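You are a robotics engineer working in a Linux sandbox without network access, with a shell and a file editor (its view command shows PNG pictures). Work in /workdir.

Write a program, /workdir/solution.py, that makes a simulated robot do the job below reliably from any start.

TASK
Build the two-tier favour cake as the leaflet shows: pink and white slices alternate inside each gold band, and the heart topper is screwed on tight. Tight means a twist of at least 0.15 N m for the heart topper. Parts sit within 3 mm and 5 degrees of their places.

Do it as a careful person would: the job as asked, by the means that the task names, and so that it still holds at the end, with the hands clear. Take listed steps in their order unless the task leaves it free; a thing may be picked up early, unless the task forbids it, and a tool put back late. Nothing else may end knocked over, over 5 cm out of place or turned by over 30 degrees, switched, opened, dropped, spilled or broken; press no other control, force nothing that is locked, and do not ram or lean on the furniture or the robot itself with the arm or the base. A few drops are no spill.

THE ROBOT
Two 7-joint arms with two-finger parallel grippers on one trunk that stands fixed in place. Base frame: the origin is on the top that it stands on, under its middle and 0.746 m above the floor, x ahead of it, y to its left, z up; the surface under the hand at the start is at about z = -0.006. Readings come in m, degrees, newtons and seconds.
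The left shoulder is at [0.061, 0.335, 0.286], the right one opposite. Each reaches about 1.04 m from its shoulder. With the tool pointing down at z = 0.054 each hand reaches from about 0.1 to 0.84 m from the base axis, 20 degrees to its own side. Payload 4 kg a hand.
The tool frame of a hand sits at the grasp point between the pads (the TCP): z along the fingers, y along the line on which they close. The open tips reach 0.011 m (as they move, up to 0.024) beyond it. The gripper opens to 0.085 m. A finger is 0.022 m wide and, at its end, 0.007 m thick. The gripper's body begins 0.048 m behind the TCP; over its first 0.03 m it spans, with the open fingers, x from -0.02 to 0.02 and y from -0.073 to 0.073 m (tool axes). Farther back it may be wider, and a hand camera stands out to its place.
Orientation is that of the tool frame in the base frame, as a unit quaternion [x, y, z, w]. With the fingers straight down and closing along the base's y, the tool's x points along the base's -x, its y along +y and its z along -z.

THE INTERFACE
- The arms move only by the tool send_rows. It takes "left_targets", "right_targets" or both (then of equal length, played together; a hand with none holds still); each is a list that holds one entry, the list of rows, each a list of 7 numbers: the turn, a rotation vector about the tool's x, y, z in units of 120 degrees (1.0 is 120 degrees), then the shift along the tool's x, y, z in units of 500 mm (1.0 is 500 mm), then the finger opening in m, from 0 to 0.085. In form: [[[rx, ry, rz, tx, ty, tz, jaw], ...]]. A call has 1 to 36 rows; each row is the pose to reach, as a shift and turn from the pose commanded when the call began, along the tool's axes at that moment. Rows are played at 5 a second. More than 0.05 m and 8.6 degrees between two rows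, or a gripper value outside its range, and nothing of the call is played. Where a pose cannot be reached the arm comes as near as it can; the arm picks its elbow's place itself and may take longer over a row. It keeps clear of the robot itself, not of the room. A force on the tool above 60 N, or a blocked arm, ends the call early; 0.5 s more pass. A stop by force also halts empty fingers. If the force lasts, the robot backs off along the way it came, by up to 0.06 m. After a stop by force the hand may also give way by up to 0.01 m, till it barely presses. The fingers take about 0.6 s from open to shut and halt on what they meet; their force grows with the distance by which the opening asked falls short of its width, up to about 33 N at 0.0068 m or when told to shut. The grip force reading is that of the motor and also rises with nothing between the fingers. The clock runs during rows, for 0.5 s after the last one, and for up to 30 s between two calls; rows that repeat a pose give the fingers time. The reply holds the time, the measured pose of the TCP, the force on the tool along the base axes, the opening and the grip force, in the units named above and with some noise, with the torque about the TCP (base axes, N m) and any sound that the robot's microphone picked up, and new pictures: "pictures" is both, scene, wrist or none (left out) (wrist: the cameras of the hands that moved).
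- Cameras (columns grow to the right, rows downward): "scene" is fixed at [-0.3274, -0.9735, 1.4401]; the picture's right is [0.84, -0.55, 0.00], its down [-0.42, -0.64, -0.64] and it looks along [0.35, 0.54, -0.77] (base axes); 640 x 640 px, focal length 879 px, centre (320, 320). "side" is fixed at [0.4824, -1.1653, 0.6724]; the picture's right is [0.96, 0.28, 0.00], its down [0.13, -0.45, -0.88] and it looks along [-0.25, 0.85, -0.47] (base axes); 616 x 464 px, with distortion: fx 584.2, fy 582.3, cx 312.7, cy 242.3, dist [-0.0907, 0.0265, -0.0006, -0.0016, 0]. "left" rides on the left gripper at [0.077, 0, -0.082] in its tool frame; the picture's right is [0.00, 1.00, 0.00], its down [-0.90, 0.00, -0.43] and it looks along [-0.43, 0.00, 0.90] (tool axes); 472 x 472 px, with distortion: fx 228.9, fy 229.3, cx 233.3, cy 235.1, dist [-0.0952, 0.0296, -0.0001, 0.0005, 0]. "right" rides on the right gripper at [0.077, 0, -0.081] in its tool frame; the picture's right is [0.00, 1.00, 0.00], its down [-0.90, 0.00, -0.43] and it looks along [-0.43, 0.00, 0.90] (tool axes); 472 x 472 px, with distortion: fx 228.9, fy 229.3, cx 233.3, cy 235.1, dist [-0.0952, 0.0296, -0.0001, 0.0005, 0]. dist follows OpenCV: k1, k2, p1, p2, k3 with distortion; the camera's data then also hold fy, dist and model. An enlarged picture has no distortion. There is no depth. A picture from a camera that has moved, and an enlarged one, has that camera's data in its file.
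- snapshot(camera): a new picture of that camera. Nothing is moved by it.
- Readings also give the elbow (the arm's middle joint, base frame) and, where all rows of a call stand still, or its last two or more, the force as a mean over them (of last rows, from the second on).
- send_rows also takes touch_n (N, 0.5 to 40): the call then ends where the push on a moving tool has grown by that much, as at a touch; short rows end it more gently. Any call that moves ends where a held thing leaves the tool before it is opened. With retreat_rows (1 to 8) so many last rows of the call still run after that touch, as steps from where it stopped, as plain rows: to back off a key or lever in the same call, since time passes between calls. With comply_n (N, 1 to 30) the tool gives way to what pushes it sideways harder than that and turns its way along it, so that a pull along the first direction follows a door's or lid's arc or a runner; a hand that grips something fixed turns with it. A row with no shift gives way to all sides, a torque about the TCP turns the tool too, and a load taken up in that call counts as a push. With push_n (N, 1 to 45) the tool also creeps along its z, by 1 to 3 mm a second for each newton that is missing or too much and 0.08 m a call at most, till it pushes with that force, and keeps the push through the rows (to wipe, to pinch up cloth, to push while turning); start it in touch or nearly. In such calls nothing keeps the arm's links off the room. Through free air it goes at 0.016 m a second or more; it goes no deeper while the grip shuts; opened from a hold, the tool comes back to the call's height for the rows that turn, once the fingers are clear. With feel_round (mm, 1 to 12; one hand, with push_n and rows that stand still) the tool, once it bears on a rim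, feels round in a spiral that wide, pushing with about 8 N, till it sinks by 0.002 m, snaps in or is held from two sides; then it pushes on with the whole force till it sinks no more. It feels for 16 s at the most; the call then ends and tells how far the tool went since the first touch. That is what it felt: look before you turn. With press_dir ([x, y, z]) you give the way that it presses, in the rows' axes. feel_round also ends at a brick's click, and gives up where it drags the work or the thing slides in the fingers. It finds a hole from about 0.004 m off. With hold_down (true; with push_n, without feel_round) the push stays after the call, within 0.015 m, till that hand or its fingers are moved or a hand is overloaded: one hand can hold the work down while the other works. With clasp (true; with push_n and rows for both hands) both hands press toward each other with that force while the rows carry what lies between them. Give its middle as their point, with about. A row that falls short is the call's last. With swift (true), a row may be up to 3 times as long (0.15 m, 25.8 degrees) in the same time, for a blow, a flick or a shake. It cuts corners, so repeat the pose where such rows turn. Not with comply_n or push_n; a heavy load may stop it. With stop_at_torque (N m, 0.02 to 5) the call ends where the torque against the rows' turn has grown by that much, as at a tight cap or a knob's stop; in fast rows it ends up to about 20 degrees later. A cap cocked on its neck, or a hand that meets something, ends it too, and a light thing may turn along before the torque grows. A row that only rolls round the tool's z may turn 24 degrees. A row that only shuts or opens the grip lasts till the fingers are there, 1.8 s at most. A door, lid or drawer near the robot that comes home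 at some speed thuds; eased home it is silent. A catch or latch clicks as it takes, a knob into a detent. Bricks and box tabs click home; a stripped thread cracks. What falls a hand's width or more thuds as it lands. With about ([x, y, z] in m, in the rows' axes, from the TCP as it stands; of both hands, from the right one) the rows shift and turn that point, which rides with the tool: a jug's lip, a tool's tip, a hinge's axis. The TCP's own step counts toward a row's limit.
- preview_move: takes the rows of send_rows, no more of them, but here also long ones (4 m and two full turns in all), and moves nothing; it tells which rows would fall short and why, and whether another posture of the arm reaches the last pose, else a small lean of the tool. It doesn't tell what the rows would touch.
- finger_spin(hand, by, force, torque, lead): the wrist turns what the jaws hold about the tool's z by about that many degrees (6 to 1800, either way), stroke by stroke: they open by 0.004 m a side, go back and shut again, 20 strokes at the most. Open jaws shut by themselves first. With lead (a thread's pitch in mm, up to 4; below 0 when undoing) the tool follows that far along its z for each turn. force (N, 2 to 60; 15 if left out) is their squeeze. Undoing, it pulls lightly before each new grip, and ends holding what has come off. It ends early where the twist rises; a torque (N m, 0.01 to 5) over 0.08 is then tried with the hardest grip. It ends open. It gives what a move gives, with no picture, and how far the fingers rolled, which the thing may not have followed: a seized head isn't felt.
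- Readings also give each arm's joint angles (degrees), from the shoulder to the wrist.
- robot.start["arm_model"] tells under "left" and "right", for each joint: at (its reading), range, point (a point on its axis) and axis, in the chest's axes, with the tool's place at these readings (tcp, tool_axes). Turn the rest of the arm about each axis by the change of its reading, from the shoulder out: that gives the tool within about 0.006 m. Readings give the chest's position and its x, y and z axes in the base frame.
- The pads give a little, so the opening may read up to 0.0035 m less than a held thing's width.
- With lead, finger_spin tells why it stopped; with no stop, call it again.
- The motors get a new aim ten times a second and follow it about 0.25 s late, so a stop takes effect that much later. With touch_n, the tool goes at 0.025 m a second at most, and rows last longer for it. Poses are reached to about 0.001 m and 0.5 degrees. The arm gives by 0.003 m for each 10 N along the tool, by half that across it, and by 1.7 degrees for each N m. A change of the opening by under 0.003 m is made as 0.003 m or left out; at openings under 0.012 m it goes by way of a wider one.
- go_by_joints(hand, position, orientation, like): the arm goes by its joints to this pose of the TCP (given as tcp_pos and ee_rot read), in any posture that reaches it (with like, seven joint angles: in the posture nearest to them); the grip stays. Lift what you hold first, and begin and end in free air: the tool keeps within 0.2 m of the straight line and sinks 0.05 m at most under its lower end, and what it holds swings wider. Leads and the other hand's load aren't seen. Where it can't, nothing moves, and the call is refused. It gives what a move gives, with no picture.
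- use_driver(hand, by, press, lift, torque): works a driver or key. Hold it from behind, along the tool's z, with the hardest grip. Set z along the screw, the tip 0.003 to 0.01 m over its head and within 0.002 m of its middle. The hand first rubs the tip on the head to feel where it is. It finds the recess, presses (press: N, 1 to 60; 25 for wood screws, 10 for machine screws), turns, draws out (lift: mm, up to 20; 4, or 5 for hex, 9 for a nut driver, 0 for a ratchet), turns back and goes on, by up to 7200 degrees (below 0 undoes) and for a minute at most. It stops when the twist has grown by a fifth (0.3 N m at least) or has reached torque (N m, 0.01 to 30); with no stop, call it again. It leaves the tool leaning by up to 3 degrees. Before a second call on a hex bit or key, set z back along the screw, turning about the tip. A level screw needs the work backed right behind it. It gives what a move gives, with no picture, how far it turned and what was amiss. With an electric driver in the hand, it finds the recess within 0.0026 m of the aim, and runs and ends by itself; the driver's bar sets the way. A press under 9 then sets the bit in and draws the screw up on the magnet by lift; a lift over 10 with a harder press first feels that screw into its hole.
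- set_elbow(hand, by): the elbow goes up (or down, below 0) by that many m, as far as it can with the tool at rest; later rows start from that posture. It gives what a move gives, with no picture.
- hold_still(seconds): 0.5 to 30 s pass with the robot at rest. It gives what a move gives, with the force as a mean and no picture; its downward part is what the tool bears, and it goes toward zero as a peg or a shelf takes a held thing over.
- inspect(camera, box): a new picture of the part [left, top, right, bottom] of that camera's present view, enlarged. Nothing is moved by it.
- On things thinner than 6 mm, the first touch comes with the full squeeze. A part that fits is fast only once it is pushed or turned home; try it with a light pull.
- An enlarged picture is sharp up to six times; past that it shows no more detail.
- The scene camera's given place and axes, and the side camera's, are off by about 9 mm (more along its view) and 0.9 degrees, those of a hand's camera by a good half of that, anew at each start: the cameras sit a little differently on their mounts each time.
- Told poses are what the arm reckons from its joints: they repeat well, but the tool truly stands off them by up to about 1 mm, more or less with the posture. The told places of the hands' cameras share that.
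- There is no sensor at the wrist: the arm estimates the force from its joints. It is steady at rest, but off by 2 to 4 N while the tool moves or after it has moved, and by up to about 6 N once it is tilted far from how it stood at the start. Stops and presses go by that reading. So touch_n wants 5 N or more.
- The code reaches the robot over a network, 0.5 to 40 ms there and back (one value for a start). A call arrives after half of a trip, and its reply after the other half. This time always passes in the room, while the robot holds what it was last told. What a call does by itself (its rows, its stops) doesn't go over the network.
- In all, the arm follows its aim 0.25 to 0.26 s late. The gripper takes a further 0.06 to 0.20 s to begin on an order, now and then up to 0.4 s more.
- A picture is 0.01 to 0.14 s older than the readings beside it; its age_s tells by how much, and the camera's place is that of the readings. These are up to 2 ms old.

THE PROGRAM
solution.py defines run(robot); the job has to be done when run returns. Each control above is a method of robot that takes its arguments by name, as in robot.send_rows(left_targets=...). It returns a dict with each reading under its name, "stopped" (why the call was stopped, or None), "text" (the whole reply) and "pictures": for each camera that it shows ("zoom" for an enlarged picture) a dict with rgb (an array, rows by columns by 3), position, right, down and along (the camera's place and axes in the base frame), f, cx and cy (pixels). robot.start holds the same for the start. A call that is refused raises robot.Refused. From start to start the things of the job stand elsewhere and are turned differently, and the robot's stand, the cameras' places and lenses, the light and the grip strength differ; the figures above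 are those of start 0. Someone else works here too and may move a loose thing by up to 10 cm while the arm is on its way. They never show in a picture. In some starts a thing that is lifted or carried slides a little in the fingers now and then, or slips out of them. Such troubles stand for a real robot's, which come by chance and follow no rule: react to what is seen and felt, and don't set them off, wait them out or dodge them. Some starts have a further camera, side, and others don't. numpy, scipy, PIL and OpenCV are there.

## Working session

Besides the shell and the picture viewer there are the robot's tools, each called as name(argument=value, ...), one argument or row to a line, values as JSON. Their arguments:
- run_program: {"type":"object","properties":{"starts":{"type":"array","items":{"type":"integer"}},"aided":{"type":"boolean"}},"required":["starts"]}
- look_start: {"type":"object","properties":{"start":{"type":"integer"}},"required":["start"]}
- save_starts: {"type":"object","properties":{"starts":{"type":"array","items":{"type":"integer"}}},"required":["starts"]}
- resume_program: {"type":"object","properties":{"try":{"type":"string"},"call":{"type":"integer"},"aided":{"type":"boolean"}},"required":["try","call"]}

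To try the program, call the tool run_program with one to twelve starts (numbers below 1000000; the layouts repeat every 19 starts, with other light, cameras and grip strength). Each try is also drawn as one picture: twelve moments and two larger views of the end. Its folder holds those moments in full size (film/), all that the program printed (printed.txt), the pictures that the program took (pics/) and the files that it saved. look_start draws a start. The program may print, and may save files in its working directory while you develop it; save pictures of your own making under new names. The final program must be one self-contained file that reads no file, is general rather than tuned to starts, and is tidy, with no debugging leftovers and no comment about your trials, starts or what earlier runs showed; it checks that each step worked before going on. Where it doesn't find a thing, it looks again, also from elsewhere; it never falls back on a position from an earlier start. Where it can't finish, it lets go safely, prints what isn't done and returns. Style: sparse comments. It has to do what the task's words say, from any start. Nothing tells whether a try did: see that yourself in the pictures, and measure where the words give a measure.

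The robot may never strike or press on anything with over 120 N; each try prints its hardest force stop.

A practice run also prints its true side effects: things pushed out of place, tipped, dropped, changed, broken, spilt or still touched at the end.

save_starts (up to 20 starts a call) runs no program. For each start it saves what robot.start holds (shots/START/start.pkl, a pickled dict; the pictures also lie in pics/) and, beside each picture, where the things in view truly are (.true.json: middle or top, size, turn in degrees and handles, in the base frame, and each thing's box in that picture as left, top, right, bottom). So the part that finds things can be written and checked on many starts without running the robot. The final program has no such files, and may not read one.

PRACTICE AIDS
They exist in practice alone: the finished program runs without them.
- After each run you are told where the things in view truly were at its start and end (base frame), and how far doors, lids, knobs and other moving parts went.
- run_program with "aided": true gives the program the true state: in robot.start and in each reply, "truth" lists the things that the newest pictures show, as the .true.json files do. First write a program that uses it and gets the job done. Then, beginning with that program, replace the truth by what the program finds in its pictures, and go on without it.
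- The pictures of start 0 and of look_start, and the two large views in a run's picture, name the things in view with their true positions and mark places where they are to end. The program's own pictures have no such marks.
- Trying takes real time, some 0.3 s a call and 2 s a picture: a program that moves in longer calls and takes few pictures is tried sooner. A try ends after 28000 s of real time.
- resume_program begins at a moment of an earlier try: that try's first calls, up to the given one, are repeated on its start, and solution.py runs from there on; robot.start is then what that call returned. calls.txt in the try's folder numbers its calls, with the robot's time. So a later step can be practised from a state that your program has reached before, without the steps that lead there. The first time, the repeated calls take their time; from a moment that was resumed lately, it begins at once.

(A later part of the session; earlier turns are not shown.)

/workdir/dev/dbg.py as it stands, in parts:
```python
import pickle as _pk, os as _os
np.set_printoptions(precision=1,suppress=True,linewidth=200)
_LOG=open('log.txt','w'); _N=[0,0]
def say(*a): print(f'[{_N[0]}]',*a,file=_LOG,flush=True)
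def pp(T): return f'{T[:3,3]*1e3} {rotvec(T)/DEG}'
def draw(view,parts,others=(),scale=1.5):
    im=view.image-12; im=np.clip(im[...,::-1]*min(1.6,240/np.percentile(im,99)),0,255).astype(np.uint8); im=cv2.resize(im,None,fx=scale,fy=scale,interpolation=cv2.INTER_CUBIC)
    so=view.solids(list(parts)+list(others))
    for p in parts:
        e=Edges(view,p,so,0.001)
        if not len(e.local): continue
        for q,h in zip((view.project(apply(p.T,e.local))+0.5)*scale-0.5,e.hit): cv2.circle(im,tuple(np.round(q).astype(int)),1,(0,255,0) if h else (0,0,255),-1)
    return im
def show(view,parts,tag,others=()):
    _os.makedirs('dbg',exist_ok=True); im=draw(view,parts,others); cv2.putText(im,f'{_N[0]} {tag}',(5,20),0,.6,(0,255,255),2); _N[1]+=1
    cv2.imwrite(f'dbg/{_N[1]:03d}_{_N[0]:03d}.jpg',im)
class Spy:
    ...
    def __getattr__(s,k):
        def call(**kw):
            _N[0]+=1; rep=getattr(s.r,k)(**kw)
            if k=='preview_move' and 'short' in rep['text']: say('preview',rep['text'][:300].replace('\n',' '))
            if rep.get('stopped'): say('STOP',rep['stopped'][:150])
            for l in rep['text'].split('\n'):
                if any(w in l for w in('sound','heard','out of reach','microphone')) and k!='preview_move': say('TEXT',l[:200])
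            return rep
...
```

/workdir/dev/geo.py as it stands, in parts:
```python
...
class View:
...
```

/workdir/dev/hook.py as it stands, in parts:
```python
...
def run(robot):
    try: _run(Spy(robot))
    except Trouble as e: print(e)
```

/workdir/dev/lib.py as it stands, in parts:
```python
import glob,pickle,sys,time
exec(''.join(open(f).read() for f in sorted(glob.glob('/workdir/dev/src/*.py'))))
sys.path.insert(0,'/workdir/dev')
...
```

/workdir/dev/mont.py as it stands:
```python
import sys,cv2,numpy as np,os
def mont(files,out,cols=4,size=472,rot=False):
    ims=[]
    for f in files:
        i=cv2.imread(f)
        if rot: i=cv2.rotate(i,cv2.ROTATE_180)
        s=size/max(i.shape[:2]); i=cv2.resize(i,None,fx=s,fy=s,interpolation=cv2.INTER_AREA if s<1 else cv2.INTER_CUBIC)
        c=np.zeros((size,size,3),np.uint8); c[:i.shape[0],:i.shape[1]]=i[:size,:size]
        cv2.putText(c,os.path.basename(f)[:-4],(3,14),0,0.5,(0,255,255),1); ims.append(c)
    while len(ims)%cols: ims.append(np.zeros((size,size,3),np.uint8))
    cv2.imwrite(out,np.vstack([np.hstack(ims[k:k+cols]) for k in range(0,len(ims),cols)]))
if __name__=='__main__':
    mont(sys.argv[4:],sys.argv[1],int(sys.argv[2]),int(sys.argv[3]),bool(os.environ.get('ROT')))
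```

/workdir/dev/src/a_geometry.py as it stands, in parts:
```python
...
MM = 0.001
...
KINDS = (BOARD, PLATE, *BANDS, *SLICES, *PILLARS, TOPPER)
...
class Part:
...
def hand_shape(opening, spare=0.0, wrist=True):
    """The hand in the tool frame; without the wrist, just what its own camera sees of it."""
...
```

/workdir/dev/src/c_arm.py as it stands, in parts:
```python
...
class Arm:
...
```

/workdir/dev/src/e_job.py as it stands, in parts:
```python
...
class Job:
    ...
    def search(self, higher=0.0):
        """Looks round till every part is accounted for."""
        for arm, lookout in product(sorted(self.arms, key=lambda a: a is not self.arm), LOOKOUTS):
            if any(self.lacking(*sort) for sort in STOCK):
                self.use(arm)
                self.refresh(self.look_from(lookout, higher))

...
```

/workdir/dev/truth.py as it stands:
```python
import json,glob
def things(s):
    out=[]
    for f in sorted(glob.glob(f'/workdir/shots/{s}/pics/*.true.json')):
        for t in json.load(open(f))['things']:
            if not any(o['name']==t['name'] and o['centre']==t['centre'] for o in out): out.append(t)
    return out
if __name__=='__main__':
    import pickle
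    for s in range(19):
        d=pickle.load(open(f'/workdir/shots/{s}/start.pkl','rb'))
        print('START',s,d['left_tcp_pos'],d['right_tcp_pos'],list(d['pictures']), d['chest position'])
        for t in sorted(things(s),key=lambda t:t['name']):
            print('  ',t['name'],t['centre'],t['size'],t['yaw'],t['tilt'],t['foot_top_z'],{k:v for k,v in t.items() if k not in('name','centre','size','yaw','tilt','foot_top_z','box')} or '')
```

run_program(
  starts=[0,1,2],
)

```text
start 0: the program ran to its end; ended at 4616 s after 4017 calls; force stops 0; side effects: none; picture: runs/014_start0/film.png
truly, at the start (base frame, m): cake board middle [0.271, -0.012, 0.07], turned -93.0 degrees; long white pillar middle [0.398, -0.397, 0.027], turned -64.0 degrees; large gold band middle [0.394, -0.233, 0.004], turned -93.0 degrees; silver tier plate middle [0.444, 0.09, 0.005], turned -93.0 degrees; short pink pillar middle [0.15, -0.344, 0.012], turned -72.0 degrees; small gold band middle [0.374, -0.227, 0.003], turned -83.0 degrees; large pink cake slice middle [0.229, 0.135, 0.023], turned -99.0 degrees; large white cake slice middle [0.096, 0.223, 0.023], turned -97.0 degrees; large pink cake slice middle [0.213, 0.246, 0.023], turned -58.0 degrees; large white cake slice middle [0.321, 0.133, 0.023], turned -96.0 degrees; large pink cake slice middle [0.245, 0.369, 0.023], turned -114.0 degrees; large white cake slice middle [0.327, 0.267, 0.023], turned -90.0 degrees; large pink cake slice middle [0.446, 0.227, 0.023], turned -95.0 degrees; large white cake slice middle [0.433, 0.345, 0.023], turned -74.0 degrees; small pink cake slice middle [0.078, -0.138, 0.018], turned -102.0 degrees; small white cake slice middle [0.189, -0.156, 0.018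], turned -77.0 degrees
truly, at the end (base frame, m): cake board middle [0.271, -0.012, 0.07], turned -93.0 degrees; long white pillar middle [0.271, -0.011, 0.044], turned -111.0 degrees; large gold band middle [0.272, -0.011, 0.017], turned -108.0 degrees; silver tier plate middle [0.271, -0.011, 0.088], turned 49.0 degrees; short pink pillar middle [0.27, -0.012, 0.118], turned -67.0 degrees; small gold band middle [0.385, -0.133, 0.003], turned -40.0 degrees; large pink cake slice middle [0.318, -0.011, 0.04], turned -90.0 degrees; large white cake slice middle [0.238, 0.022, 0.04], turned 45.0 degrees; large pink cake slice middle [0.272, 0.037, 0.04], turned 0.0 degrees; large white cake slice middle [0.238, -0.045, 0.04], turned 135.0 degrees; large pink cake slice middle [0.271, -0.058, 0.04], turned -180.0 degrees; large white cake slice middle [0.303, 0.021, 0.04], turned -45.0 degrees; large pink cake slice middle [0.225, -0.011, 0.04], turned 90.0 degrees; large white cake slice middle [0.304, -0.044, 0.04], turned -135.0 degrees; small pink cake slice middle [0.078, -0.138, 0.018], turned -102.0 degrees; small white cake slice middle [0.189, -0.156, 0.018], turned -77.0 degrees
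the right hand did not get there (stopped in row 5 (right hand): the held thing left the tool; the commanded pose is now the measured one)

start 1: the program ran to its end; ended at 367 s after 281 calls; force stops 0; side effects: cake pillar long is still touched; picture: runs/014_start1/film.png
truly, at the start (base frame, m): cake board middle [0.291, -0.052, 0.071], turned -80.0 degrees; long white pillar middle [0.528, -0.391, 0.027], turned -106.0 degrees; large gold band middle [0.457, -0.244, 0.004], turned -79.0 degrees; silver tier plate middle [0.436, 0.099, 0.006], turned -79.0 degrees; short pink pillar middle [0.287, -0.434, 0.012], turned -54.0 degrees; small gold band middle [0.472, -0.265, 0.003], turned -78.0 degrees; large pink cake slice middle [0.13, 0.077, 0.023], turned -57.0 degrees; large white cake slice middle [0.166, 0.287, 0.023], turned -76.0 degrees; large pink cake slice middle [0.15, 0.187, 0.023], turned -83.0 degrees; large white cake slice middle [0.308, 0.112, 0.023], turned -84.0 degrees; large pink cake slice middle [0.265, 0.306, 0.023], turned -81.0 degrees; large white cake slice middle [0.285, 0.217, 0.023], turned -89.0 degrees; large pink cake slice middle [0.387, 0.21, 0.023], turned -78.0 degrees; large white cake slice middle [0.366, 0.309, 0.023], turned -67.0 degrees; small pink cake slice middle [0.121, -0.18, 0.018], turned -106.0 degrees; small white cake slice middle [0.261, -0.221, 0.018], turned -85.0 degrees
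truly, at the end (base frame, m): cake board middle [0.302, -0.048, 0.071], turned -80.0 degrees; long white pillar middle [0.216, -0.055, 0.194], turned -87.0 degrees; large gold band middle [0.457, -0.244, 0.004], turned -79.0 degrees; silver tier plate middle [0.436, 0.099, 0.006], turned -79.0 degrees; short pink pillar middle [0.287, -0.434, 0.012], turned -54.0 degrees; small gold band middle [0.472, -0.265, 0.003], turned -78.0 degrees; large pink cake slice middle [0.13, 0.077, 0.023], turned -57.0 degrees; large white cake slice middle [0.166, 0.287, 0.023], turned -76.0 degrees; large pink cake slice middle [0.15, 0.187, 0.023], turned -83.0 degrees; large white cake slice middle [0.308, 0.112, 0.023], turned -84.0 degrees; large pink cake slice middle [0.265, 0.306, 0.023], turned -81.0 degrees; large white cake slice middle [0.285, 0.217, 0.023], turned -89.0 degrees; large pink cake slice middle [0.387, 0.21, 0.023], turned -78.0 degrees; large white cake slice middle [0.366, 0.309, 0.023], turned -67.0 degrees; small pink cake slice middle [0.121, -0.18, 0.018], turned -106.0 degrees; small white cake slice middle [0.261, -0.221, 0.018], turned -85.0 degrees
the board is not where it was

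start 2: the program did not end by itself; ended at 24229 s after 21783 calls; force stops 0; side effects: none; picture: runs/014_start2/film.png
truly, at the start (base frame, m): cake board middle [0.255, 0.029, 0.074], turned -84.0 degrees; long white pillar middle [0.464, -0.319, 0.03], turned -108.0 degrees; large gold band middle [0.416, -0.174, 0.007], turned -91.0 degrees; silver tier plate middle [0.451, 0.151, 0.009], turned -83.0 degrees; short pink pillar middle [0.383, -0.296, 0.015], turned -64.0 degrees; small gold band middle [0.402, -0.191, 0.006], turned -87.0 degrees; large pink cake slice middle [0.168, 0.178, 0.026], turned -103.0 degrees; large white cake slice middle [0.195, 0.398, 0.026], turned -78.0 degrees; large pink cake slice middle [0.205, 0.287, 0.026], turned -87.0 degrees; large white cake slice middle [0.304, 0.181, 0.026], turned -93.0 degrees; large pink cake slice middle [0.3, 0.405, 0.026], turned -100.0 degrees; large white cake slice middle [0.293, 0.267, 0.026], turned -83.0 degrees; large pink cake slice middle [0.424, 0.279, 0.026], turned -81.0 degrees; large white cake slice middle [0.407, 0.381, 0.026], turned -64.0 degrees; small pink cake slice middle [0.131, -0.172, 0.021], turned -59.0 degrees; small white cake slice middle [0.102, -0.017, 0.021], turned -81.0 degrees
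truly, at the end (base frame, m): cake board middle [0.255, 0.029, 0.074], turned -84.0 degrees; long white pillar middle [0.255, 0.029, 0.047], turned -23.0 degrees; large gold band middle [0.255, 0.029, 0.021], turned 0.0 degrees; silver tier plate middle [0.254, 0.029, 0.092], turned 67.0 degrees; short pink pillar middle [0.254, 0.03, 0.121], turned -67.0 degrees; small gold band middle [0.38, -0.139, 0.006], turned 21.0 degrees; large pink cake slice middle [0.254, -0.017, 0.043], turned 180.0 degrees; large white cake slice middle [0.221, 0.063, 0.043], turned 45.0 degrees; large pink cake slice middle [0.258, 0.077, 0.043], turned 1.0 degrees; large white cake slice middle [0.289, 0.063, 0.043], turned -44.0 degrees; large pink cake slice middle [0.302, 0.03, 0.043], turned -90.0 degrees; large white cake slice middle [0.288, -0.004, 0.043], turned -135.0 degrees; large pink cake slice middle [0.208, 0.029, 0.043], turned 90.0 degrees; large white cake slice middle [0.221, -0.003, 0.043], turned 135.0 degrees; small pink cake slice middle [0.131, -0.172, 0.021], turned -59.0 degrees; small white cake slice middle [0.102, -0.017, 0.021], turned -81.0 degrees
```

```bash
cd /workdir; df -h . | tail -1; du -sh runs/014*; for s in 0 2; do echo == $s; grep -E "PLAN|TROUBLE|SLIDE|STATE|lacking" runs/014_start$s/log.txt | head -42 | cut -c1-170; done
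```

```text
/dev/vda        252G  5.1G   77G   7% /
559M	runs/014_start0
37M	runs/014_start1
2.8G	runs/014_start2
== 0
[27] lacking []
[27] STATE 27 20 1
[29] PLAN white long pillar right from [ 398.9 -397.1] to [270.5 -11.5  11.4] 0 facing 0 tilt -27 strain 0.0 0.0 [  19.6   10.4  -25.9  107.6   17.7   72.9 -132.2]
[52] STATE 52 19 2
[54] PLAN gold large band right from [ 394.  -232.4] to [271.9 -11.4   7.3] 135 facing 180 tilt 0 strain 0.0 0.0 [ 22.9  39.6 -30.   95.2  -1.4  67.3 -48.2]
[72] STATE 72 18 3
[75] PLAN white large slice left from [333.7 268.1] to [309.9  27.2  11.6] 45 facing 0 tilt 0 strain 0.0 0.0 [-60.6  12.1 -18.8  95.1   4.   73.5  41. ]
[86]   held white large slice d [5.1 1.4 0.6] [ 1.4 -4.6 -3.9] m 0.75 s 0.67 SLIDE
[94] STATE 94 17 4
[96] PLAN pink large slice left from [236.3 134.3] to [325.4 -10.3  10.8] 0 facing 0 tilt 0 strain 0.0 0.0 [  37.3   25.2  -22.9  112.    20.1   45.8 -113.2]
[115] STATE 115 16 5
[117] PLAN white large slice left from [327.6 132.9] to [233.4 -48.1  10.7] -135 facing 0 tilt 0 strain 0.0 0.1 [ 25.1  34.1 -39.4 102.6  26.3  52.7 -76.3]
[136] STATE 136 15 6
[138] PLAN white large slice left from [439.7 348. ] to [310.1 -48.7  10.8] -45 facing 0 tilt 10 strain 0.0 0.1 [ 24.1  47.  -69.7 104.9  49.1  64.9  23.8]
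[157] STATE 157 14 7
[159] PLAN pink large slice left from [453.  227.2] to [217.6 -10.4  10.8] 180 facing 0 tilt 10 strain 0.2 0.0 [ 22.8  35.2 -51.6 108.8  44.2  46.2 -51.9]
[179] STATE 179 13 8
[181] PLAN pink large slice left from [251.  367.2] to [272.4 -64.5  10.7] -90 facing 0 tilt -18 strain 0.0 0.2 [ 12.1  57.4 -84.4 108.2  50.1  71.4  67.7]
[200] STATE 200 12 9
[202] PLAN pink large slice left from [218.2 250.1] to [272.   43.5  10.8] 90 facing -20 tilt -18 strain 0.0 0.0 [ 38.   55.1 -59.5  79.8  44.5  89.4 -10.7]
[221] STATE 221 11 10
[226] PLAN white large slice right from [102.5 223.1] to [232.9  28.2  10.8] 135 facing 0 tilt -10 strain 2.9 0.0 [-57.2  11.6 -14.6  95.3   3.   73.4  42.2]
[246] STATE 246 10 11
[249] PLAN white tier plate left from [443.5  91.3] to [270.8 -11.3  77.4] 0 facing 0 tilt 0 strain 0.0 0.0 [-82.3  16.8 -48.8  94.1  13.2  75.2  31.1]
[258]   held white tier plate d [-0.1  0.4 -0.2] [ 0.1  0.3 -8.1] m 0.90 s 0.70 SLIDE
[272] STATE 272 9 12
[275] PLAN pink short pillar right from [ 150.  -344.1] to [270.6 -10.4  99.8] 0 facing 0 tilt -36 strain 0.0 0.0 [-70.8  13.3 -31.9  95.    7.3  73.7  37.4]
[293] TROUBLE the right hand did not get there (stopped in row 3 (right hand): the force on the tool changed by as much as was asked; the commanded pose now lies on the r
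[311] STATE 311 8 13
[311] NO PLAN
[313] PLAN gold small band right from [ 374.7 -226.8] to [ 380.  -220.    -5.6] 0 facing 0 tilt 0 strain 0.0 0.0 [ 15.3  43.2 -39.8  85.5  -1.8  82.4 -51.5]
[330] STATE 330 8 13
[330] NO PLAN
[332] PLAN gold small band right from [ 380. -220.] to [ 380.  -220.    -5.6] 0 facing 0 tilt 0 strain 0.0 0.0 [  6.   30.2 -28.4 120.5  25.1  34.2 -52.8]
[349] STATE 349 8 13
[349] NO PLAN
[351] PLAN gold small band right from [ 380. -220.] to [ 380.  -220.    -5.6] 0 facing 0 tilt 0 strain 0.0 0.0 [  5.5  30.7 -29.  120.   24.9  34.7 -52.7]
[368] STATE 368 8 13
[368] NO PLAN
[370] PLAN gold small band right from [ 380. -220.] to [ 380.  -220.    -5.6] 0 facing 0 tilt 0 strain 0.0 0.0 [  6.1  30.3 -28.1 120.3  24.6  34.4 -51.8]
[387] STATE 387 8 13
[387] NO PLAN
== 2
[27] lacking []
[27] STATE 27 20 1
[29] PLAN white long pillar right from [ 463.9 -318.7] to [254.   29.   14.8] 90 facing 0 tilt 27 strain 0.0 0.0 [  38.9    8.7   -3.2  108.4   14.    71.5 -127.7]
[52] STATE 52 19 2
[54] PLAN gold large band right from [ 415.4 -174.4] to [254.1  29.   10.5] 105 facing 0 tilt 0 strain 0.0 0.0 [  4.7  27.8 -57.6 129.6  37.5  14.9   1.8]
[72] STATE 72 18 3
[75] PLAN white large slice left from [310.9 180.8] to [292.4  67.6  14.9] 45 facing 0 tilt 0 strain 0.0 0.0 [-69.1  13.3 -29.9  94.7   6.9  73.8  37.7]
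[94] STATE 94 17 4
[96] PLAN pink large slice left from [306.3 403.8] to [308.   29.5  14. ] 0 facing 0 tilt 0 strain 0.0 0.0 [  24.7   22.2  -29.9  117.1   15.5   44.7 -108.7]
[115] STATE 115 16 5
[117] PLAN white large slice left from [413. 384.] to [216.1  -8.5  14. ] -135 facing 0 tilt 0 strain 0.0 0.0 [ 19.9  30.  -42.  109.6  25.4  50.3 -74.4]
[137] STATE 137 15 6
[139] PLAN white large slice left from [299.3 268.1] to [292.3  -8.1  14. ] -45 facing 0 tilt 0 strain 0.0 0.0 [ 20.4  41.  -69.6 112.8  45.4  59.9  24.1]
[158] STATE 158 14 7
[160] PLAN pink large slice left from [430.7 280.7] to [200.2  29.6  14. ] 180 facing 0 tilt 10 strain 0.0 0.0 [ 19.3  37.3 -55.1 106.   36.9  56.3 -45.4]
[180] STATE 180 13 8
[182] PLAN pink large slice left from [174.9 176.3] to [254.3  83.6  14. ] 90 facing -20 tilt -10 strain 0.1 0.0 [  7.7  50.1 -82.7 115.8  45.1  64.6  69.8]
[187] TROUBLE the pink large slice is not where it was
[191] PLAN pink large slice left from [175.3 176.2] to [254.3  83.6  14. ] 90 facing -20 tilt -10 strain 0.1 0.0 [  6.9  18.6 -50.  135.6  15.2  42.8 -35.1]
[193] TROUBLE the pink large slice has been moved
[197] PLAN pink large slice left from [228.6 230.6] to [254.3 -24.2  14. ] -90 facing 0 tilt -10 strain 0.0 0.0 [ -2.3   8.8 -55.  130.    4.6  54.6 -23.5]
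[216] STATE 216 12 9
[218] PLAN pink large slice left from [211.1 287.9] to [253.8  83.6  14.1] 90 facing -20 tilt -18 strain 0.0 0.0 [ 31.   43.  -55.6  97.7  38.   70.9  -8.9]
[237] STATE 237 11 10
[239] PLAN white large slice left from [202.  399.8] to [216.1  67.7  14. ] 135 facing 40 tilt -18 strain 0.3 0.1 [  1.3  17.1 -37.6 130.3 -13.6  32.1 -95.7]
[248]   held white large slice d [ 8.9  2.2 -3.8] [ 2.2 -7.7  0.7] m 0.89 s 0.55 SLIDE
[254] TROUBLE the left hand did not get there (stopped in row 16 (left hand): the force on the tool changed by as much as was asked; the commanded pose now lies on the ro
[260] TROUBLE the left hand did not get there (stopped in row 11 (left hand): the force on the tool changed by as much as was asked; the commanded pose now lies on the ro
[266] TROUBLE the left hand did not get there (stopped in row 15 (left hand): the force on the tool changed by as much as was asked; the commanded pose now lies on the ro
[270]   held white large slice d [-0.4 -0.7  0.8] [-1.7  1.7  0.9] m 0.82 s 0.57 SLIDE
[277] PLAN white large slice left from [240. 200.] to [215.9  67.5  14. ] 135 facing 180 tilt -10 strain 0.1 0.0 [  2.1  23.3 -63.6 134.5  40.2  53.2  12.2]
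[279] TROUBLE the white large slice has been moved
[283] PLAN white large slice left from [243.4 204.1] to [215.9  67.5  14. ] 135 facing 180 tilt -10 strain 0.0 0.0 [-11.4   6.3 -38.1 130.2  -5.8  50.8 -52.6]
[292]   held white large slice d [3.1 0.2 1.8] [-0.  -4.   0.1] m 0.91 s 0.62 SLIDE
[302] STATE 302 10 11
[304] PLAN white tier plate left from [450.  151.7] to [254.9  29.1  80. ] 0 facing 0 tilt 0 strain 0.1 0.0 [ 19.8  26.  -51.  119.2  23.   52.2 -39.6]
[327] STATE 327 9 12
[330] PLAN pink short pillar right from [ 382.2 -296.1] to [254.6  29.6 103. ] 0 facing 0 tilt 0 strain 0.0 0.0 [-74.5  14.1 -37.4  94.5   9.   74.3  35.6]
[353] STATE 353 8 13
[353] NO PLAN
[355] PLAN gold small band right from [ 401.4 -191.9] to [ 380.  -140.    -2.2] 0 facing 0 tilt 0 strain 0.0 0.0 [ 30.3  26.7 -44.2 101.1  20.7  61.  -82. ]
[372] STATE 372 8 13
```

```bash
cd /workdir; python - <<'E'
d=open('dev/dbg.py').read()
d=d.replace("import pickle as _pk, os as _os","import pickle as _pk, os as _os, time as _tm\n_T0=_tm.time(); _MAX=[1000,2400]\nclass _Limit(BaseException): pass")
d=d.replace("            _N[0]+=1; rep=","            if _N[0]>_MAX[0] or _os.stat('log.txt').st_mtime-_T0>_MAX[1]: raise _Limit()\n            _N[0]+=1; rep=")
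d=d.replace("def say(*a): print(f'[{_N[0]}]'","_T0=_os.stat('log.txt').st_mtime\ndef say(*a): print(f'[{_N[0]}]'")
open('dev/dbg.py','w').write(d)
h=open('dev/hook.py').read()
h=h.replace("    except Trouble as e: print(e)","    except Trouble as e: print(e)\n    except _Limit: print('LIMIT')\n    say('END'); say('real',round(_os.stat('log.txt').st_mtime-_T0),'cpu',round(_tm.process_time()))")
open('dev/hook.py','w').write(h)
E
for s in 0 2; do echo == $s; grep -c "PLAN gold small" runs/014_start$s/log.txt;  grep -E "TROUBLE|SLIDE|TEXT" runs/014_start$s/log.txt | awk -F'[][]' '$2>355' | cut -c1-150 | head -24; done; ls runs/014_start0/pics | sed -n '30,34p'
python - <<'E'
import glob,os,re
for s in (0,2):
    for f in glob.glob(f'/workdir/runs/014_start{s}/pics/*'):
        n=int(re.match(r'\d+',os.path.basename(f)).group())
        if n>(420 if s==2 else 5000): os.remove(f)
    for f in glob.glob(f'/workdir/runs/014_start{s}/state*.pkl'):
        if int(re.search(r'state(\d+)',f).group(1))>420: os.remove(f)
E
du -sh runs/014*
```

```text
== 0
196
[739] TROUBLE the right hand did not get there (stopped in row 6 (right hand): the held thing left the tool; the commanded pose is now the measured on
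[1611] TROUBLE the right hand did not get there (stopped in row 4 (right hand): the held thing left the tool; the commanded pose is now the measured o
[1704] TROUBLE the right hand did not get there (stopped in row 4 (right hand): the held thing left the tool; the commanded pose is now the measured o
[1794] TROUBLE the right hand did not get there (stopped in row 6 (right hand): the held thing left the tool; the commanded pose is now the measured o
[2688] TROUBLE the right hand did not get there (stopped in row 5 (right hand): the held thing left the tool; the commanded pose is now the measured o
[3256] TROUBLE the right hand did not get there (stopped in row 5 (right hand): the held thing left the tool; the commanded pose is now the measured o
[4017] TROUBLE the right hand did not get there (stopped in row 5 (right hand): the held thing left the tool; the commanded pose is now the measured o
== 2
1128
[5798]   held gold small band d [-4.1 -0.7  1.2] [-0.4  0.1 -5.3] m 0.97 s 0.54 SLIDE
[8629]   held gold small band d [-4.4 -0.4  1.3] [-0.5  0.  -6. ] m 1.00 s 0.54 SLIDE
[9750]   held gold small band d [-1.1 -0.9  1.3] [-0.4  0.2 -2.1] m 0.95 s 0.54 SLIDE
[12809]   held gold small band d [-0.7 -1.4  1.4] [-0.6  0.1 -1.2] m 0.97 s 0.54 SLIDE
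032_right.png
035_right.json
035_right.png
041_right.json
041_right.png
322M	runs/014_start0
37M	runs/014_start1
84M	runs/014_start2
```

```bash
cd /workdir; head -40 runs/014_start1/log.txt | grep -v STOP | cut -c1-170; ls runs/014_start1/dbg | head -20 | tr '\n' ' '
```

```text
[27] left [ 2.1  2.3 -0.1] [ 7.9 -1.2  0.9] -5.5
[27] right [1.7 6.1 0.2] [-2.3 -4.9  3.6] -5.5
[27] lacking []
[27] STATE 27 20 1
[29] PLAN white long pillar right from [ 527.5 -390.5] to [290.5 -52.1  11.5] 0 facing 0 tilt 36 strain 0.4 0.0 [  59.3    8.6   20.6  108.9   10.5   70.7 -123. ]
[32]   measure white long pillar at [ 527.6 -391.4   -4.9] d [ 0.2 -0.9  0.7] [ 0. -0.  0.] m 1.00 s 1.00
[34]   measure white long pillar at [ 527.7 -391.3   -4.8] d [0.1 0.  0.1] [-0. -0. -0.] m 1.00 s 1.00
[35]   guarded False err [ 0.   0.2 -0. ] [2.1 0.  2.2]
[36]   jaws 0.0 24.1 22.0 [2.  0.  1.6]
[38]   held white long pillar d [ 0.2 -0.4 -0.2] [ 0.2  0.6 -0.2] m 1.00 s 0.86 
[40]   held white long pillar d [-0.2 -0.  -0.4] [0.1 5.1 0.2] m 0.90 s 0.86 SLIDE
[41]   measure_cake white cake board at [289.5 -52.   -5.8] d [-1.   0.1 -0.3] [-0.  0. -0.] m 0.83 s 0.75
[43]   held white long pillar d [ 0.1  0.  -0.5] [ 0.   3.5 -0.3] m 0.83 s 0.86 SLIDE
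[46]   guarded True err [-0.1  0.2 12.7] [ 0.1 -0.2  1.9]
[49]   guarded True err [-0.5  0.2 12.8] [1.1 0.  2. ]
[52]   guarded True err [-0.8 -0.1 12.6] [1.  0.5 0.5]
[55]   guarded True err [ 0.4 -0.3 12.5] [1.1 0.2 2. ]
[58]   guarded True err [-0.1  0.4 12.6] [0.8 2.1 1.7]
[61]   guarded True err [-0.3  0.8 12.8] [0.6 0.2 2.3]
[64]   guarded True err [ 0.2  0.2 12.6] [ 0.6 -0.4  2.1]
[67]   guarded True err [-0.6 -0.2 12.4] [ 0. -1.  3.]
[70]   guarded True err [ 0.7 -0.3 12.5] [ 0.9 -0.5  2. ]
[73]   guarded True err [-0.7  0.7 12.5] [2.3 0.5 1.4]
[76]   guarded True err [-0.5 -0.1 12.4] [1.5 0.1 1.8]
[79]   guarded True err [ 0.1  0.1 12.4] [0.3 0.7 2.7]
[82]   guarded True err [ 0.3  0.6 12. ] [ 0.4 -0.1  2.4]
[85]   guarded False err [-0.5 -0.2  0.3] [-2.   0.5  2.4]
001_040.jpg 002_043.jpg 003_090.jpg 004_091.jpg 005_094.jpg 006_095.jpg 007_099.jpg 008_118.jpg 009_122.jpg 010_126.jpg 011_149.jpg 012_153.jpg 013_157.jpg 014_180.jpg 015_184.jpg 016_188.jpg 017_211.jpg 018_215.jpg 019_219.jpg 020_242.jpg 
```

```bash
cd /workdir; grep -v STOP runs/014_start1/log.txt | sed -n '28,42p' | cut -c1-170; python dev/mont.py /tmp/m.png 3 560 runs/014_start1/dbg/00[1-4]_*.jpg runs/014_start1/pics/038*.png runs/014_start1/pics/034*.png; ls runs/014_start1/pics | sed -n '30,50p' | tr '\n' ' '
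```

```text
[86]   guarded False err [ 0.2 -0.2  0.9] [ 1.3 -2.1  4.6]
[87]   guarded True err [ 0.2 -0.2  4.5] [1.2 0.2 0.2]
[87] TROUBLE the white long pillar does not go down
[90]   held white long pillar d [ 2.1 -0.7 -0.5] [ 1.1 -9.9  9.7] m 0.69 s 0.86 SLIDE
[91]   measure_cake white cake board at [289.8 -51.4  -5.5] d [0.3 0.6 0. ] [-0. -0.  0.] m 0.16 s 0.79
[91] TROUBLE the board is not where it was
[94]   held white long pillar d [-0.5  0.5  0.8] [-0.7 -0.7 -5.2] m 0.79 s 0.86 SLIDE
[95]   measure_cake white cake board at [290.4 -51.8  -5.5] d [ 0.5 -0.4  0. ] [-0. -0.  0.] m 0.23 s 0.47
[95] TROUBLE the board is not where it was
[99]   held white long pillar d [0.3 0.1 0. ] [-0.3 -4.5 -1.4] m 0.90 s 0.86 SLIDE
[100]   guarded False err [1.  0.  0.3] [1.6 0.  1.4]
[101]   guarded True err [0.3 0.  2.3] [1.8 0.3 2.1]
[102]   jaws 29.1 29.0 0.1 [1.4 0.3 1.4]
[106] PLAN white long pillar right from [ 220. -160.] to [290.4 -51.8  11.5] 0 facing 0 tilt -27 strain 0.0 0.0 [ 108.1   27.7   16.   137.8   38.9   46.6 -154.4]
[109]   measure white long pillar at [ 219.  -161.1   -5. ] d [-1.  -1.1  0.5] [0. 0. 0.] m 1.00 s 1.00
032_right.png 035_right.json 035_right.png 040_right.json 040_right.png 041_zoom.json 041_zoom.png 044_zoom.json 044_zoom.png 049_zoom.json 049_zoom.png 052_zoom.json 052_zoom.png 053_zoom.json 053_zoom.png 055_zoom.json 055_zoom.png 111_zoom.json 111_zoom.png 112_zoom.json 112_zoom.png [ WARN:0@0.026] global loadsave.cpp:275 findDecoder imread_('runs/014_start1/pics/038*.png'): can't open/read file: check file path/integrity
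Traceback (most recent call last):
  File "/workdir/dev/mont.py", line 13, in <module>
    mont(sys.argv[4:],sys.argv[1],int(sys.argv[2]),int(sys.argv[3]),bool(os.environ.get('ROT')))
    ~~~~^^^^^^^^^^^^^^^^^^^^^^^^^^^^^^^^^^^^^^^^^^^^^^^^^^^^^^^^^^^^^^^^^^^^^^^^^^^^^^^^^^^^^^^^
  File "/workdir/dev/mont.py", line 7, in mont
    s=size/max(i.shape[:2]); i=cv2.resize(i,None,fx=s,fy=s,interpolation=cv2.INTER_AREA if s<1 else cv2.INTER_CUBIC)
               ^^^^^^^
AttributeError: 'NoneType' object has no attribute 'shape'
```

View /tmp/m.png

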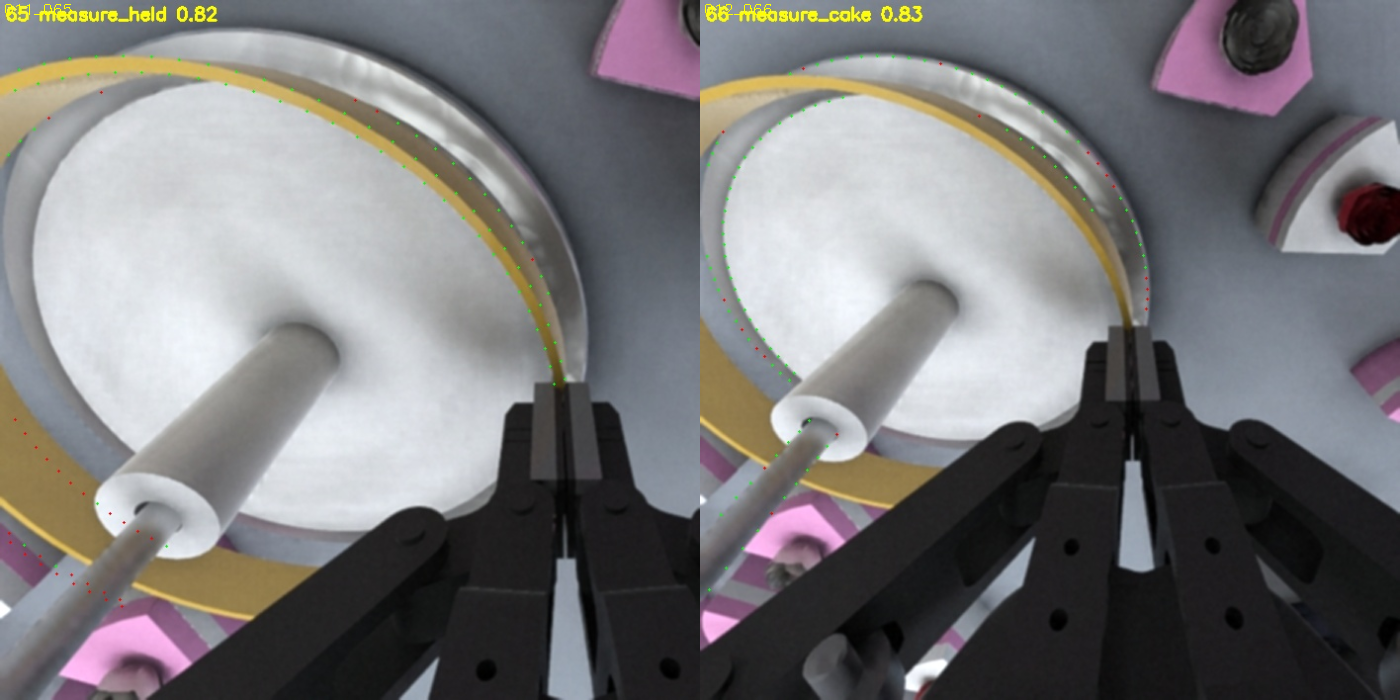

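```bash
cd /workdir/dev; cat lib.py | head -30; cat ../runs/014_start1/pics/041_zoom.json; cat > rp.py <<'E'
"""replay: recs(run) -> logged fits with their views"""
import glob,json,pickle,sys,os
exec(''.join(open(f).read() for f in sorted(glob.glob('/workdir/dev/src/*.py'))))
_d=open('/workdir/dev/dbg.py').read(); exec(_d[_d.index('def pp'):_d.index('def show')]); np.set_printoptions(precision=1,suppress=True,linewidth=200)
K={k.name:k for k in KINDS}
def parts_of(L): return [Part(K[n],*r) for n,*r in L]
def recs(run,upto=2000):
    run='/workdir/runs/'+run; J=[(f,json.load(open(f))) for f in sorted(glob.glob(run+'/pics/*_zoom.json'),key=lambda f:int(os.path.basename(f).split('_')[0]))[:700]]
    f=open(run+'/fits.pkl','rb'); k=0
    while True:
        try: r=pickle.load(f)
        except Exception: return
        if r['n']>upto: return
        for i in range(k,len(J)):
            j=J[i][1]
            if abs(j['f']-r['view']['focal'][0])<0.06 and abs(j['cx']-.5-r['view']['centre'][0])<0.06 and abs(j['cy']-.5-r['view']['centre'][1])<0.06: break
        else: continue
        k=i+1; r['file']=J[i][0][:-4]+'png'; r['parts']=parts_of(r['parts']); r['others']=parts_of(r['others']); r['part']=r['parts'][0]; yield r
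def view_of(r):
    v=View.__new__(View); vars(v).update(r['view']); rgb=cv2.imread(r['file'])[...,::-1]
    v.image=cv2.GaussianBlur(rgb.astype(np.float32),(0,0),0.8)+12; v.gripper=(hand_shape(round(r['width'],3),1.3*MM,wrist=False),v.tool); return v
def sheet(ims,cols=3,size=520,out='/tmp/m.png'):
    L=[]
    for im,tag in ims:
        im=cv2.resize(im,(size,size),interpolation=cv2.INTER_AREA); cv2.putText(im,str(tag),(5,18),0,.55,(0,255,255),2); L.append(im)
    L+=[np.zeros_like(L[0])]*(-len(L)%cols); cv2.imwrite(out,np.vstack([np.hstack(L[i:i+cols]) for i in range(0,len(L),cols)]))
def state(run,n):
    d=pickle.load(open(f'/workdir/runs/{run}/state{n}.pkl','rb')); job=Job.__new__(Job); job.held=None; job.H=np.eye(4); job.arms=[]; vars(job).update(d['rest'])
    for v in d['arms']:
        a=Arm.__new__(Arm); vars(a).update(v); job.arms.append(a)
    job.arm=[a for a in job.arms if a.name==d['arm']][0]; job.loose=parts_of(d['loose']); job.cake=parts_of(d['cake']); return job
E
cat > t.py <<'E'
from rp import *
ims=[]
for r in recs('014_start1',130):
    if r['n'] in (34,38,40,41,43,91,115,118,122): ims.append((draw(view_of(r),r['parts'],r['others']),f"{r['n']} {r['who']}"))
sheet(ims,4,450)
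E
OMP_NUM_THREADS=1 python t.py
```

```text
import glob,pickle,sys,time
exec(''.join(open(f).read() for f in sorted(glob.glob('/workdir/dev/src/*.py'))))
sys.path.insert(0,'/workdir/dev')
from truth import things
def start_mount(st,h):
    m=st['arm_model'][h]; T=pose(st[h+'_tcp_pos'],Rotation.from_matrix(np.array(m['tool_axes']).T).as_rotvec())
    return inv(T)@camera_pose(st['pictures'][h])
def draw(view,parts,scale=1,gain=1.3):
    im=np.clip((view.image-12)[...,::-1]*gain,0,255).astype(np.uint8); im=cv2.resize(im,None,fx=scale,fy=scale,interpolation=cv2.INTER_CUBIC)
    so=view.solids(parts)
    for p in parts:
        e=Edges(view,p,so,0.001)
        if not len(e.local): continue
        uv=(view.project(apply(p.T,e.local))+0.5)*scale-0.5
        for q,h in zip(uv,e.hit): cv2.circle(im,tuple(np.round(q).astype(int)),0 if scale<2 else 1,(0,255,0) if h else (0,0,255),-1)
        cv2.putText(im,f'{p.match:.2f}',tuple(uv.mean(0).astype(int)),0,0.35,(0,255,255),1)
    return im
def sheet(ims,out,cols,size=None):
    size=size or max(max(i.shape[:2]) for i in ims); o=[]
    for i in ims:
        s=size/max(i.shape[:2]); i=cv2.resize(i,None,fx=s,fy=s,interpolation=cv2.INTER_AREA)[:size,:size]
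        c=np.zeros((size,size,3),np.uint8); c[:i.shape[0],:i.shape[1]]=i; o.append(c)
    while len(o)%cols: o.append(o[0]*0)
    cv2.imwrite(out,np.vstack([np.hstack(o[k:k+cols]) for k in range(0,len(o),cols)]))
SURV={int(f.split('start')[1].split('/')[0]):f for f in glob.glob('/workdir/runs/00[78]_start*/log.pkl')}
{"position": [0.5331, -0.3919, 0.247], "right": [-0.2616, -0.9652, -0.0009], "down": [-0.9495, 0.2575, -0.1795], "along": [0.1735, -0.0461, -0.9838], "f": 1331.6, "cx": 243.8, "cy": 0.7, "age_s": 0.124}
```

View /tmp/m.png

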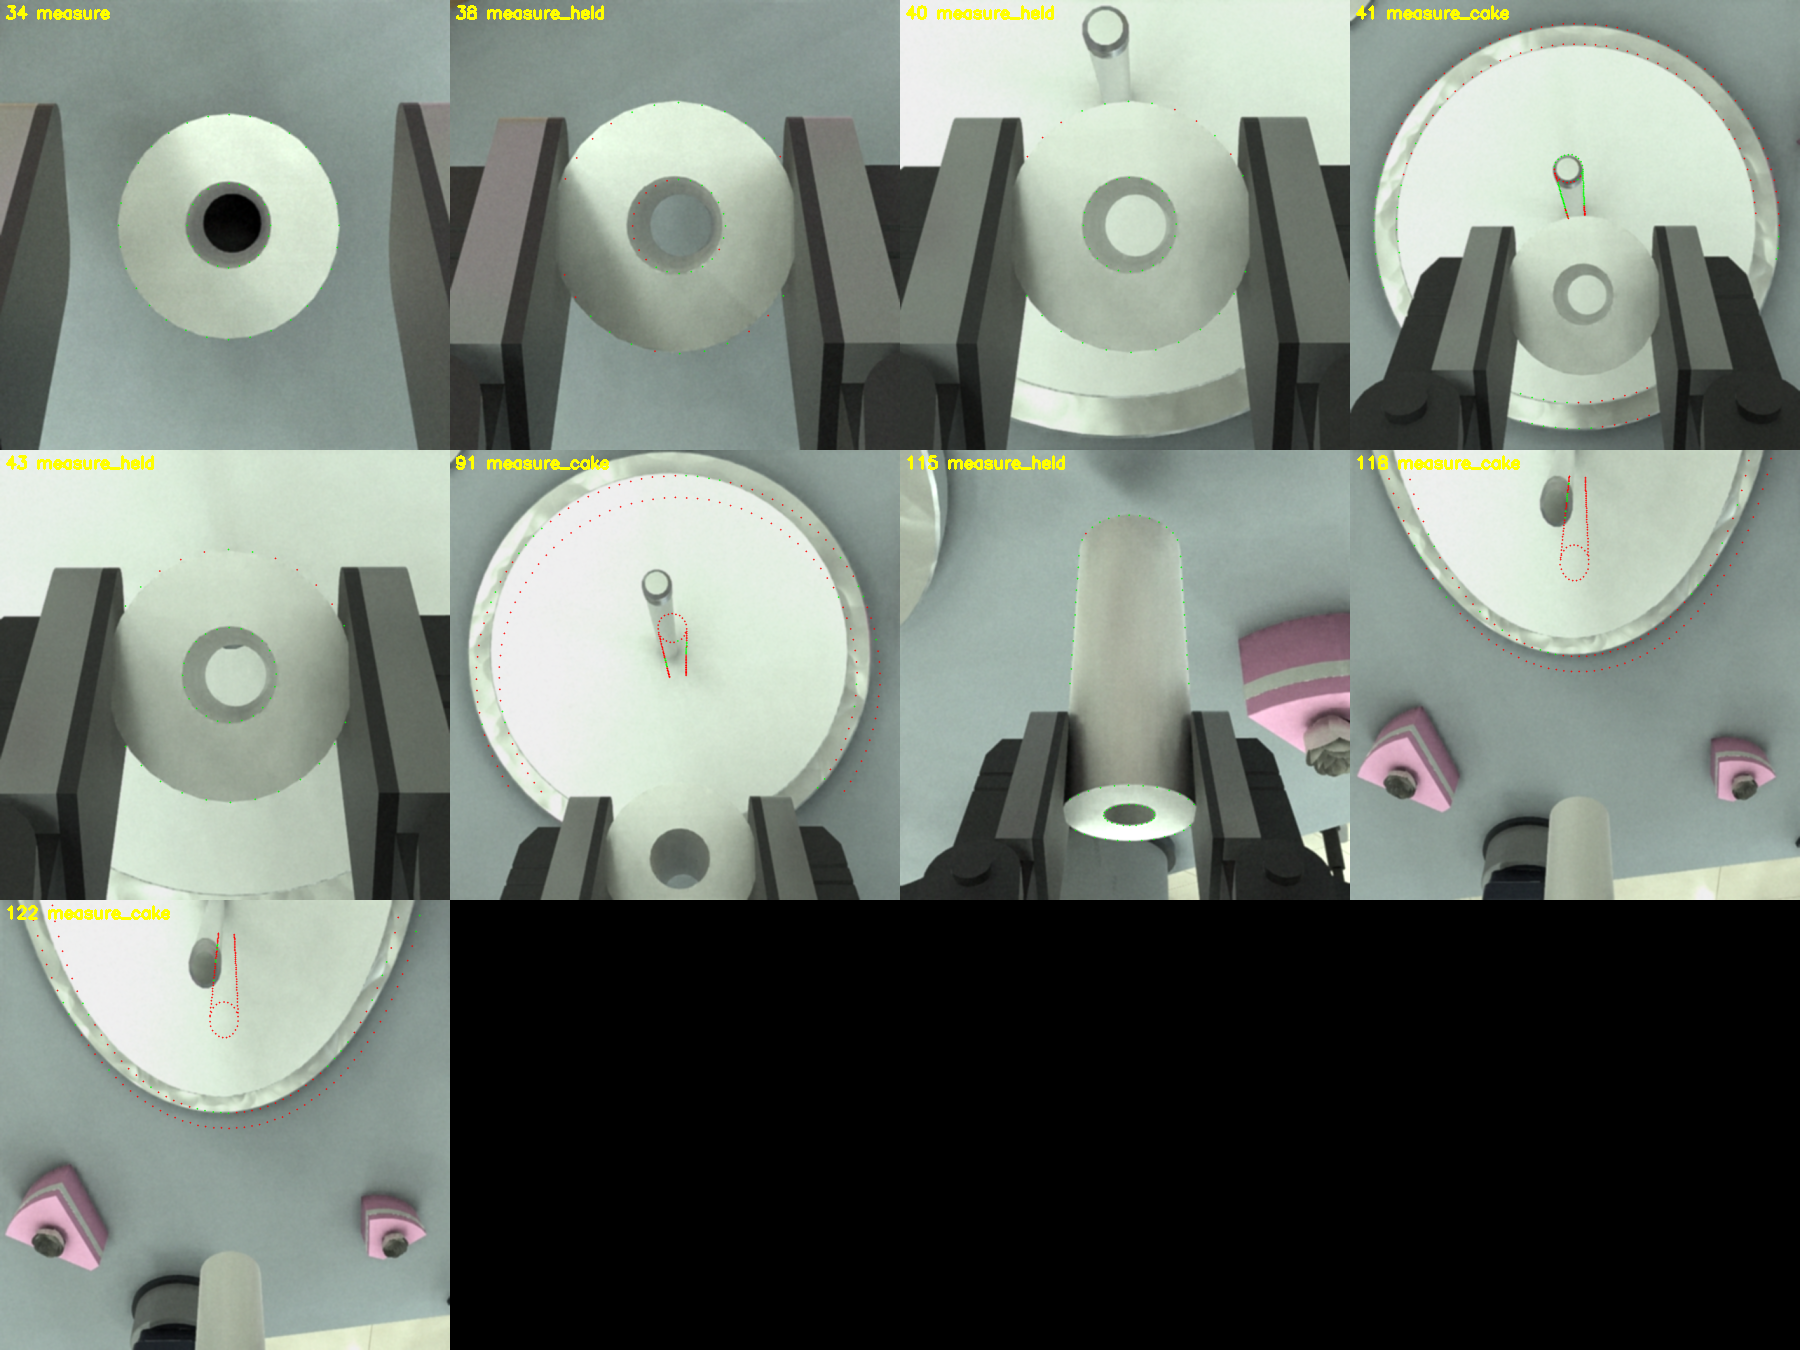

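```bash
cd /workdir/dev; cat > t.py <<'E'
from rp import *
ims=[]
for run,ns in (('014_start2',(246,248,257,290,292)),('014_start0',(84,86,286,288,289,291,311))):
  for r in recs(run,320):
    if r['n'] in ns: ims.append((draw(view_of(r),r['parts'],r['others']),f"{run[-1]} {r['n']} {r['who']}"))
sheet(ims,4,450)
E
OMP_NUM_THREADS=1 python t.py;  awk -F'[][]' '$2>275&&$2<312' ../runs/014_start0/log.txt | grep -v STOP | cut -c1-140
```

```text
[278]   measure pink short pillar at [ 150.9 -344.    -5.6] d [0.9 0.1 0.7] [0. 0. 0.] m 1.00 s 1.00
[280]   measure pink short pillar at [ 150.9 -344.    -6. ] d [ 0.   0.  -0.4] [0. 0. 0.] m 0.97 s 1.00
[281]   guarded False err [-0. -0.  0.] [1.2 0.7 1.2]
[282]   jaws 0.0 22.1 32.7 [1.  0.9 1.7]
[284]   held pink short pillar d [-0.7  0.1  0.1] [-0.2 -0.1  0.4] m 1.00 s 0.66 
[286]   held pink short pillar d [ 0.1 -0.  -0.1] [ 0.  -0.1 -0.2] m 1.00 s 0.66 
[287]   measure_cake white cake board at [270.6 -11.6  -5.6] d [-0.1 -1.2  0. ] [-0. -0.  0.] m 0.81 s 0.09
[289]   held pink short pillar d [ 0. -0. -0.] [ 0. -0. -0.] m 1.00 s 0.66 
[292]   guarded False err [0.6 0.2 0.4] [ 2.5 -2.3  1.9]
[293]   guarded True err [ 1.1  0.1 32.9] [2.  0.7 0.9]
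[293] TROUBLE the right hand did not get there (stopped in row 3 (right hand): the force on the tool changed by as much as was asked; the co
[296]   held pink short pillar d [-0.1 -0.   0. ] [-0.   0.1  0. ] m 1.00 s 0.67 
[297]   measure_cake white cake board at [270.7 -11.8  -5.6] d [ 0.1 -0.2  0. ] [ 0. -0.  0.] m 0.92 s 0.09
[299]   held pink short pillar d [ 0. -0. -0.] [ 0.  0. -0.] m 1.00 s 0.67 
[302]   guarded True err [-0.2  0.5  8.1] [2.  1.8 2.4]
[305]   guarded False err [ 0.1 -0.1 -0.3] [0.  1.9 0. ]
[306]   guarded False err [ 0.1 -0.1 -0. ] [0.7 0.2 1.1]
[307]   guarded False err [ 0.1 -0.3  0.4] [ 0.9 -1.   4.1]
[308]   jaws 27.1 27.1 0.0 [ 1.7 -1.2  1.9]
[311]   measure pink short pillar at [271.5 -12.1 100. ] d [ 0.8 -0.3 -0.4] [0. 0. 0.] m 0.94 s 0.86
[311] STATE 311 8 13
[311] NO PLAN
```

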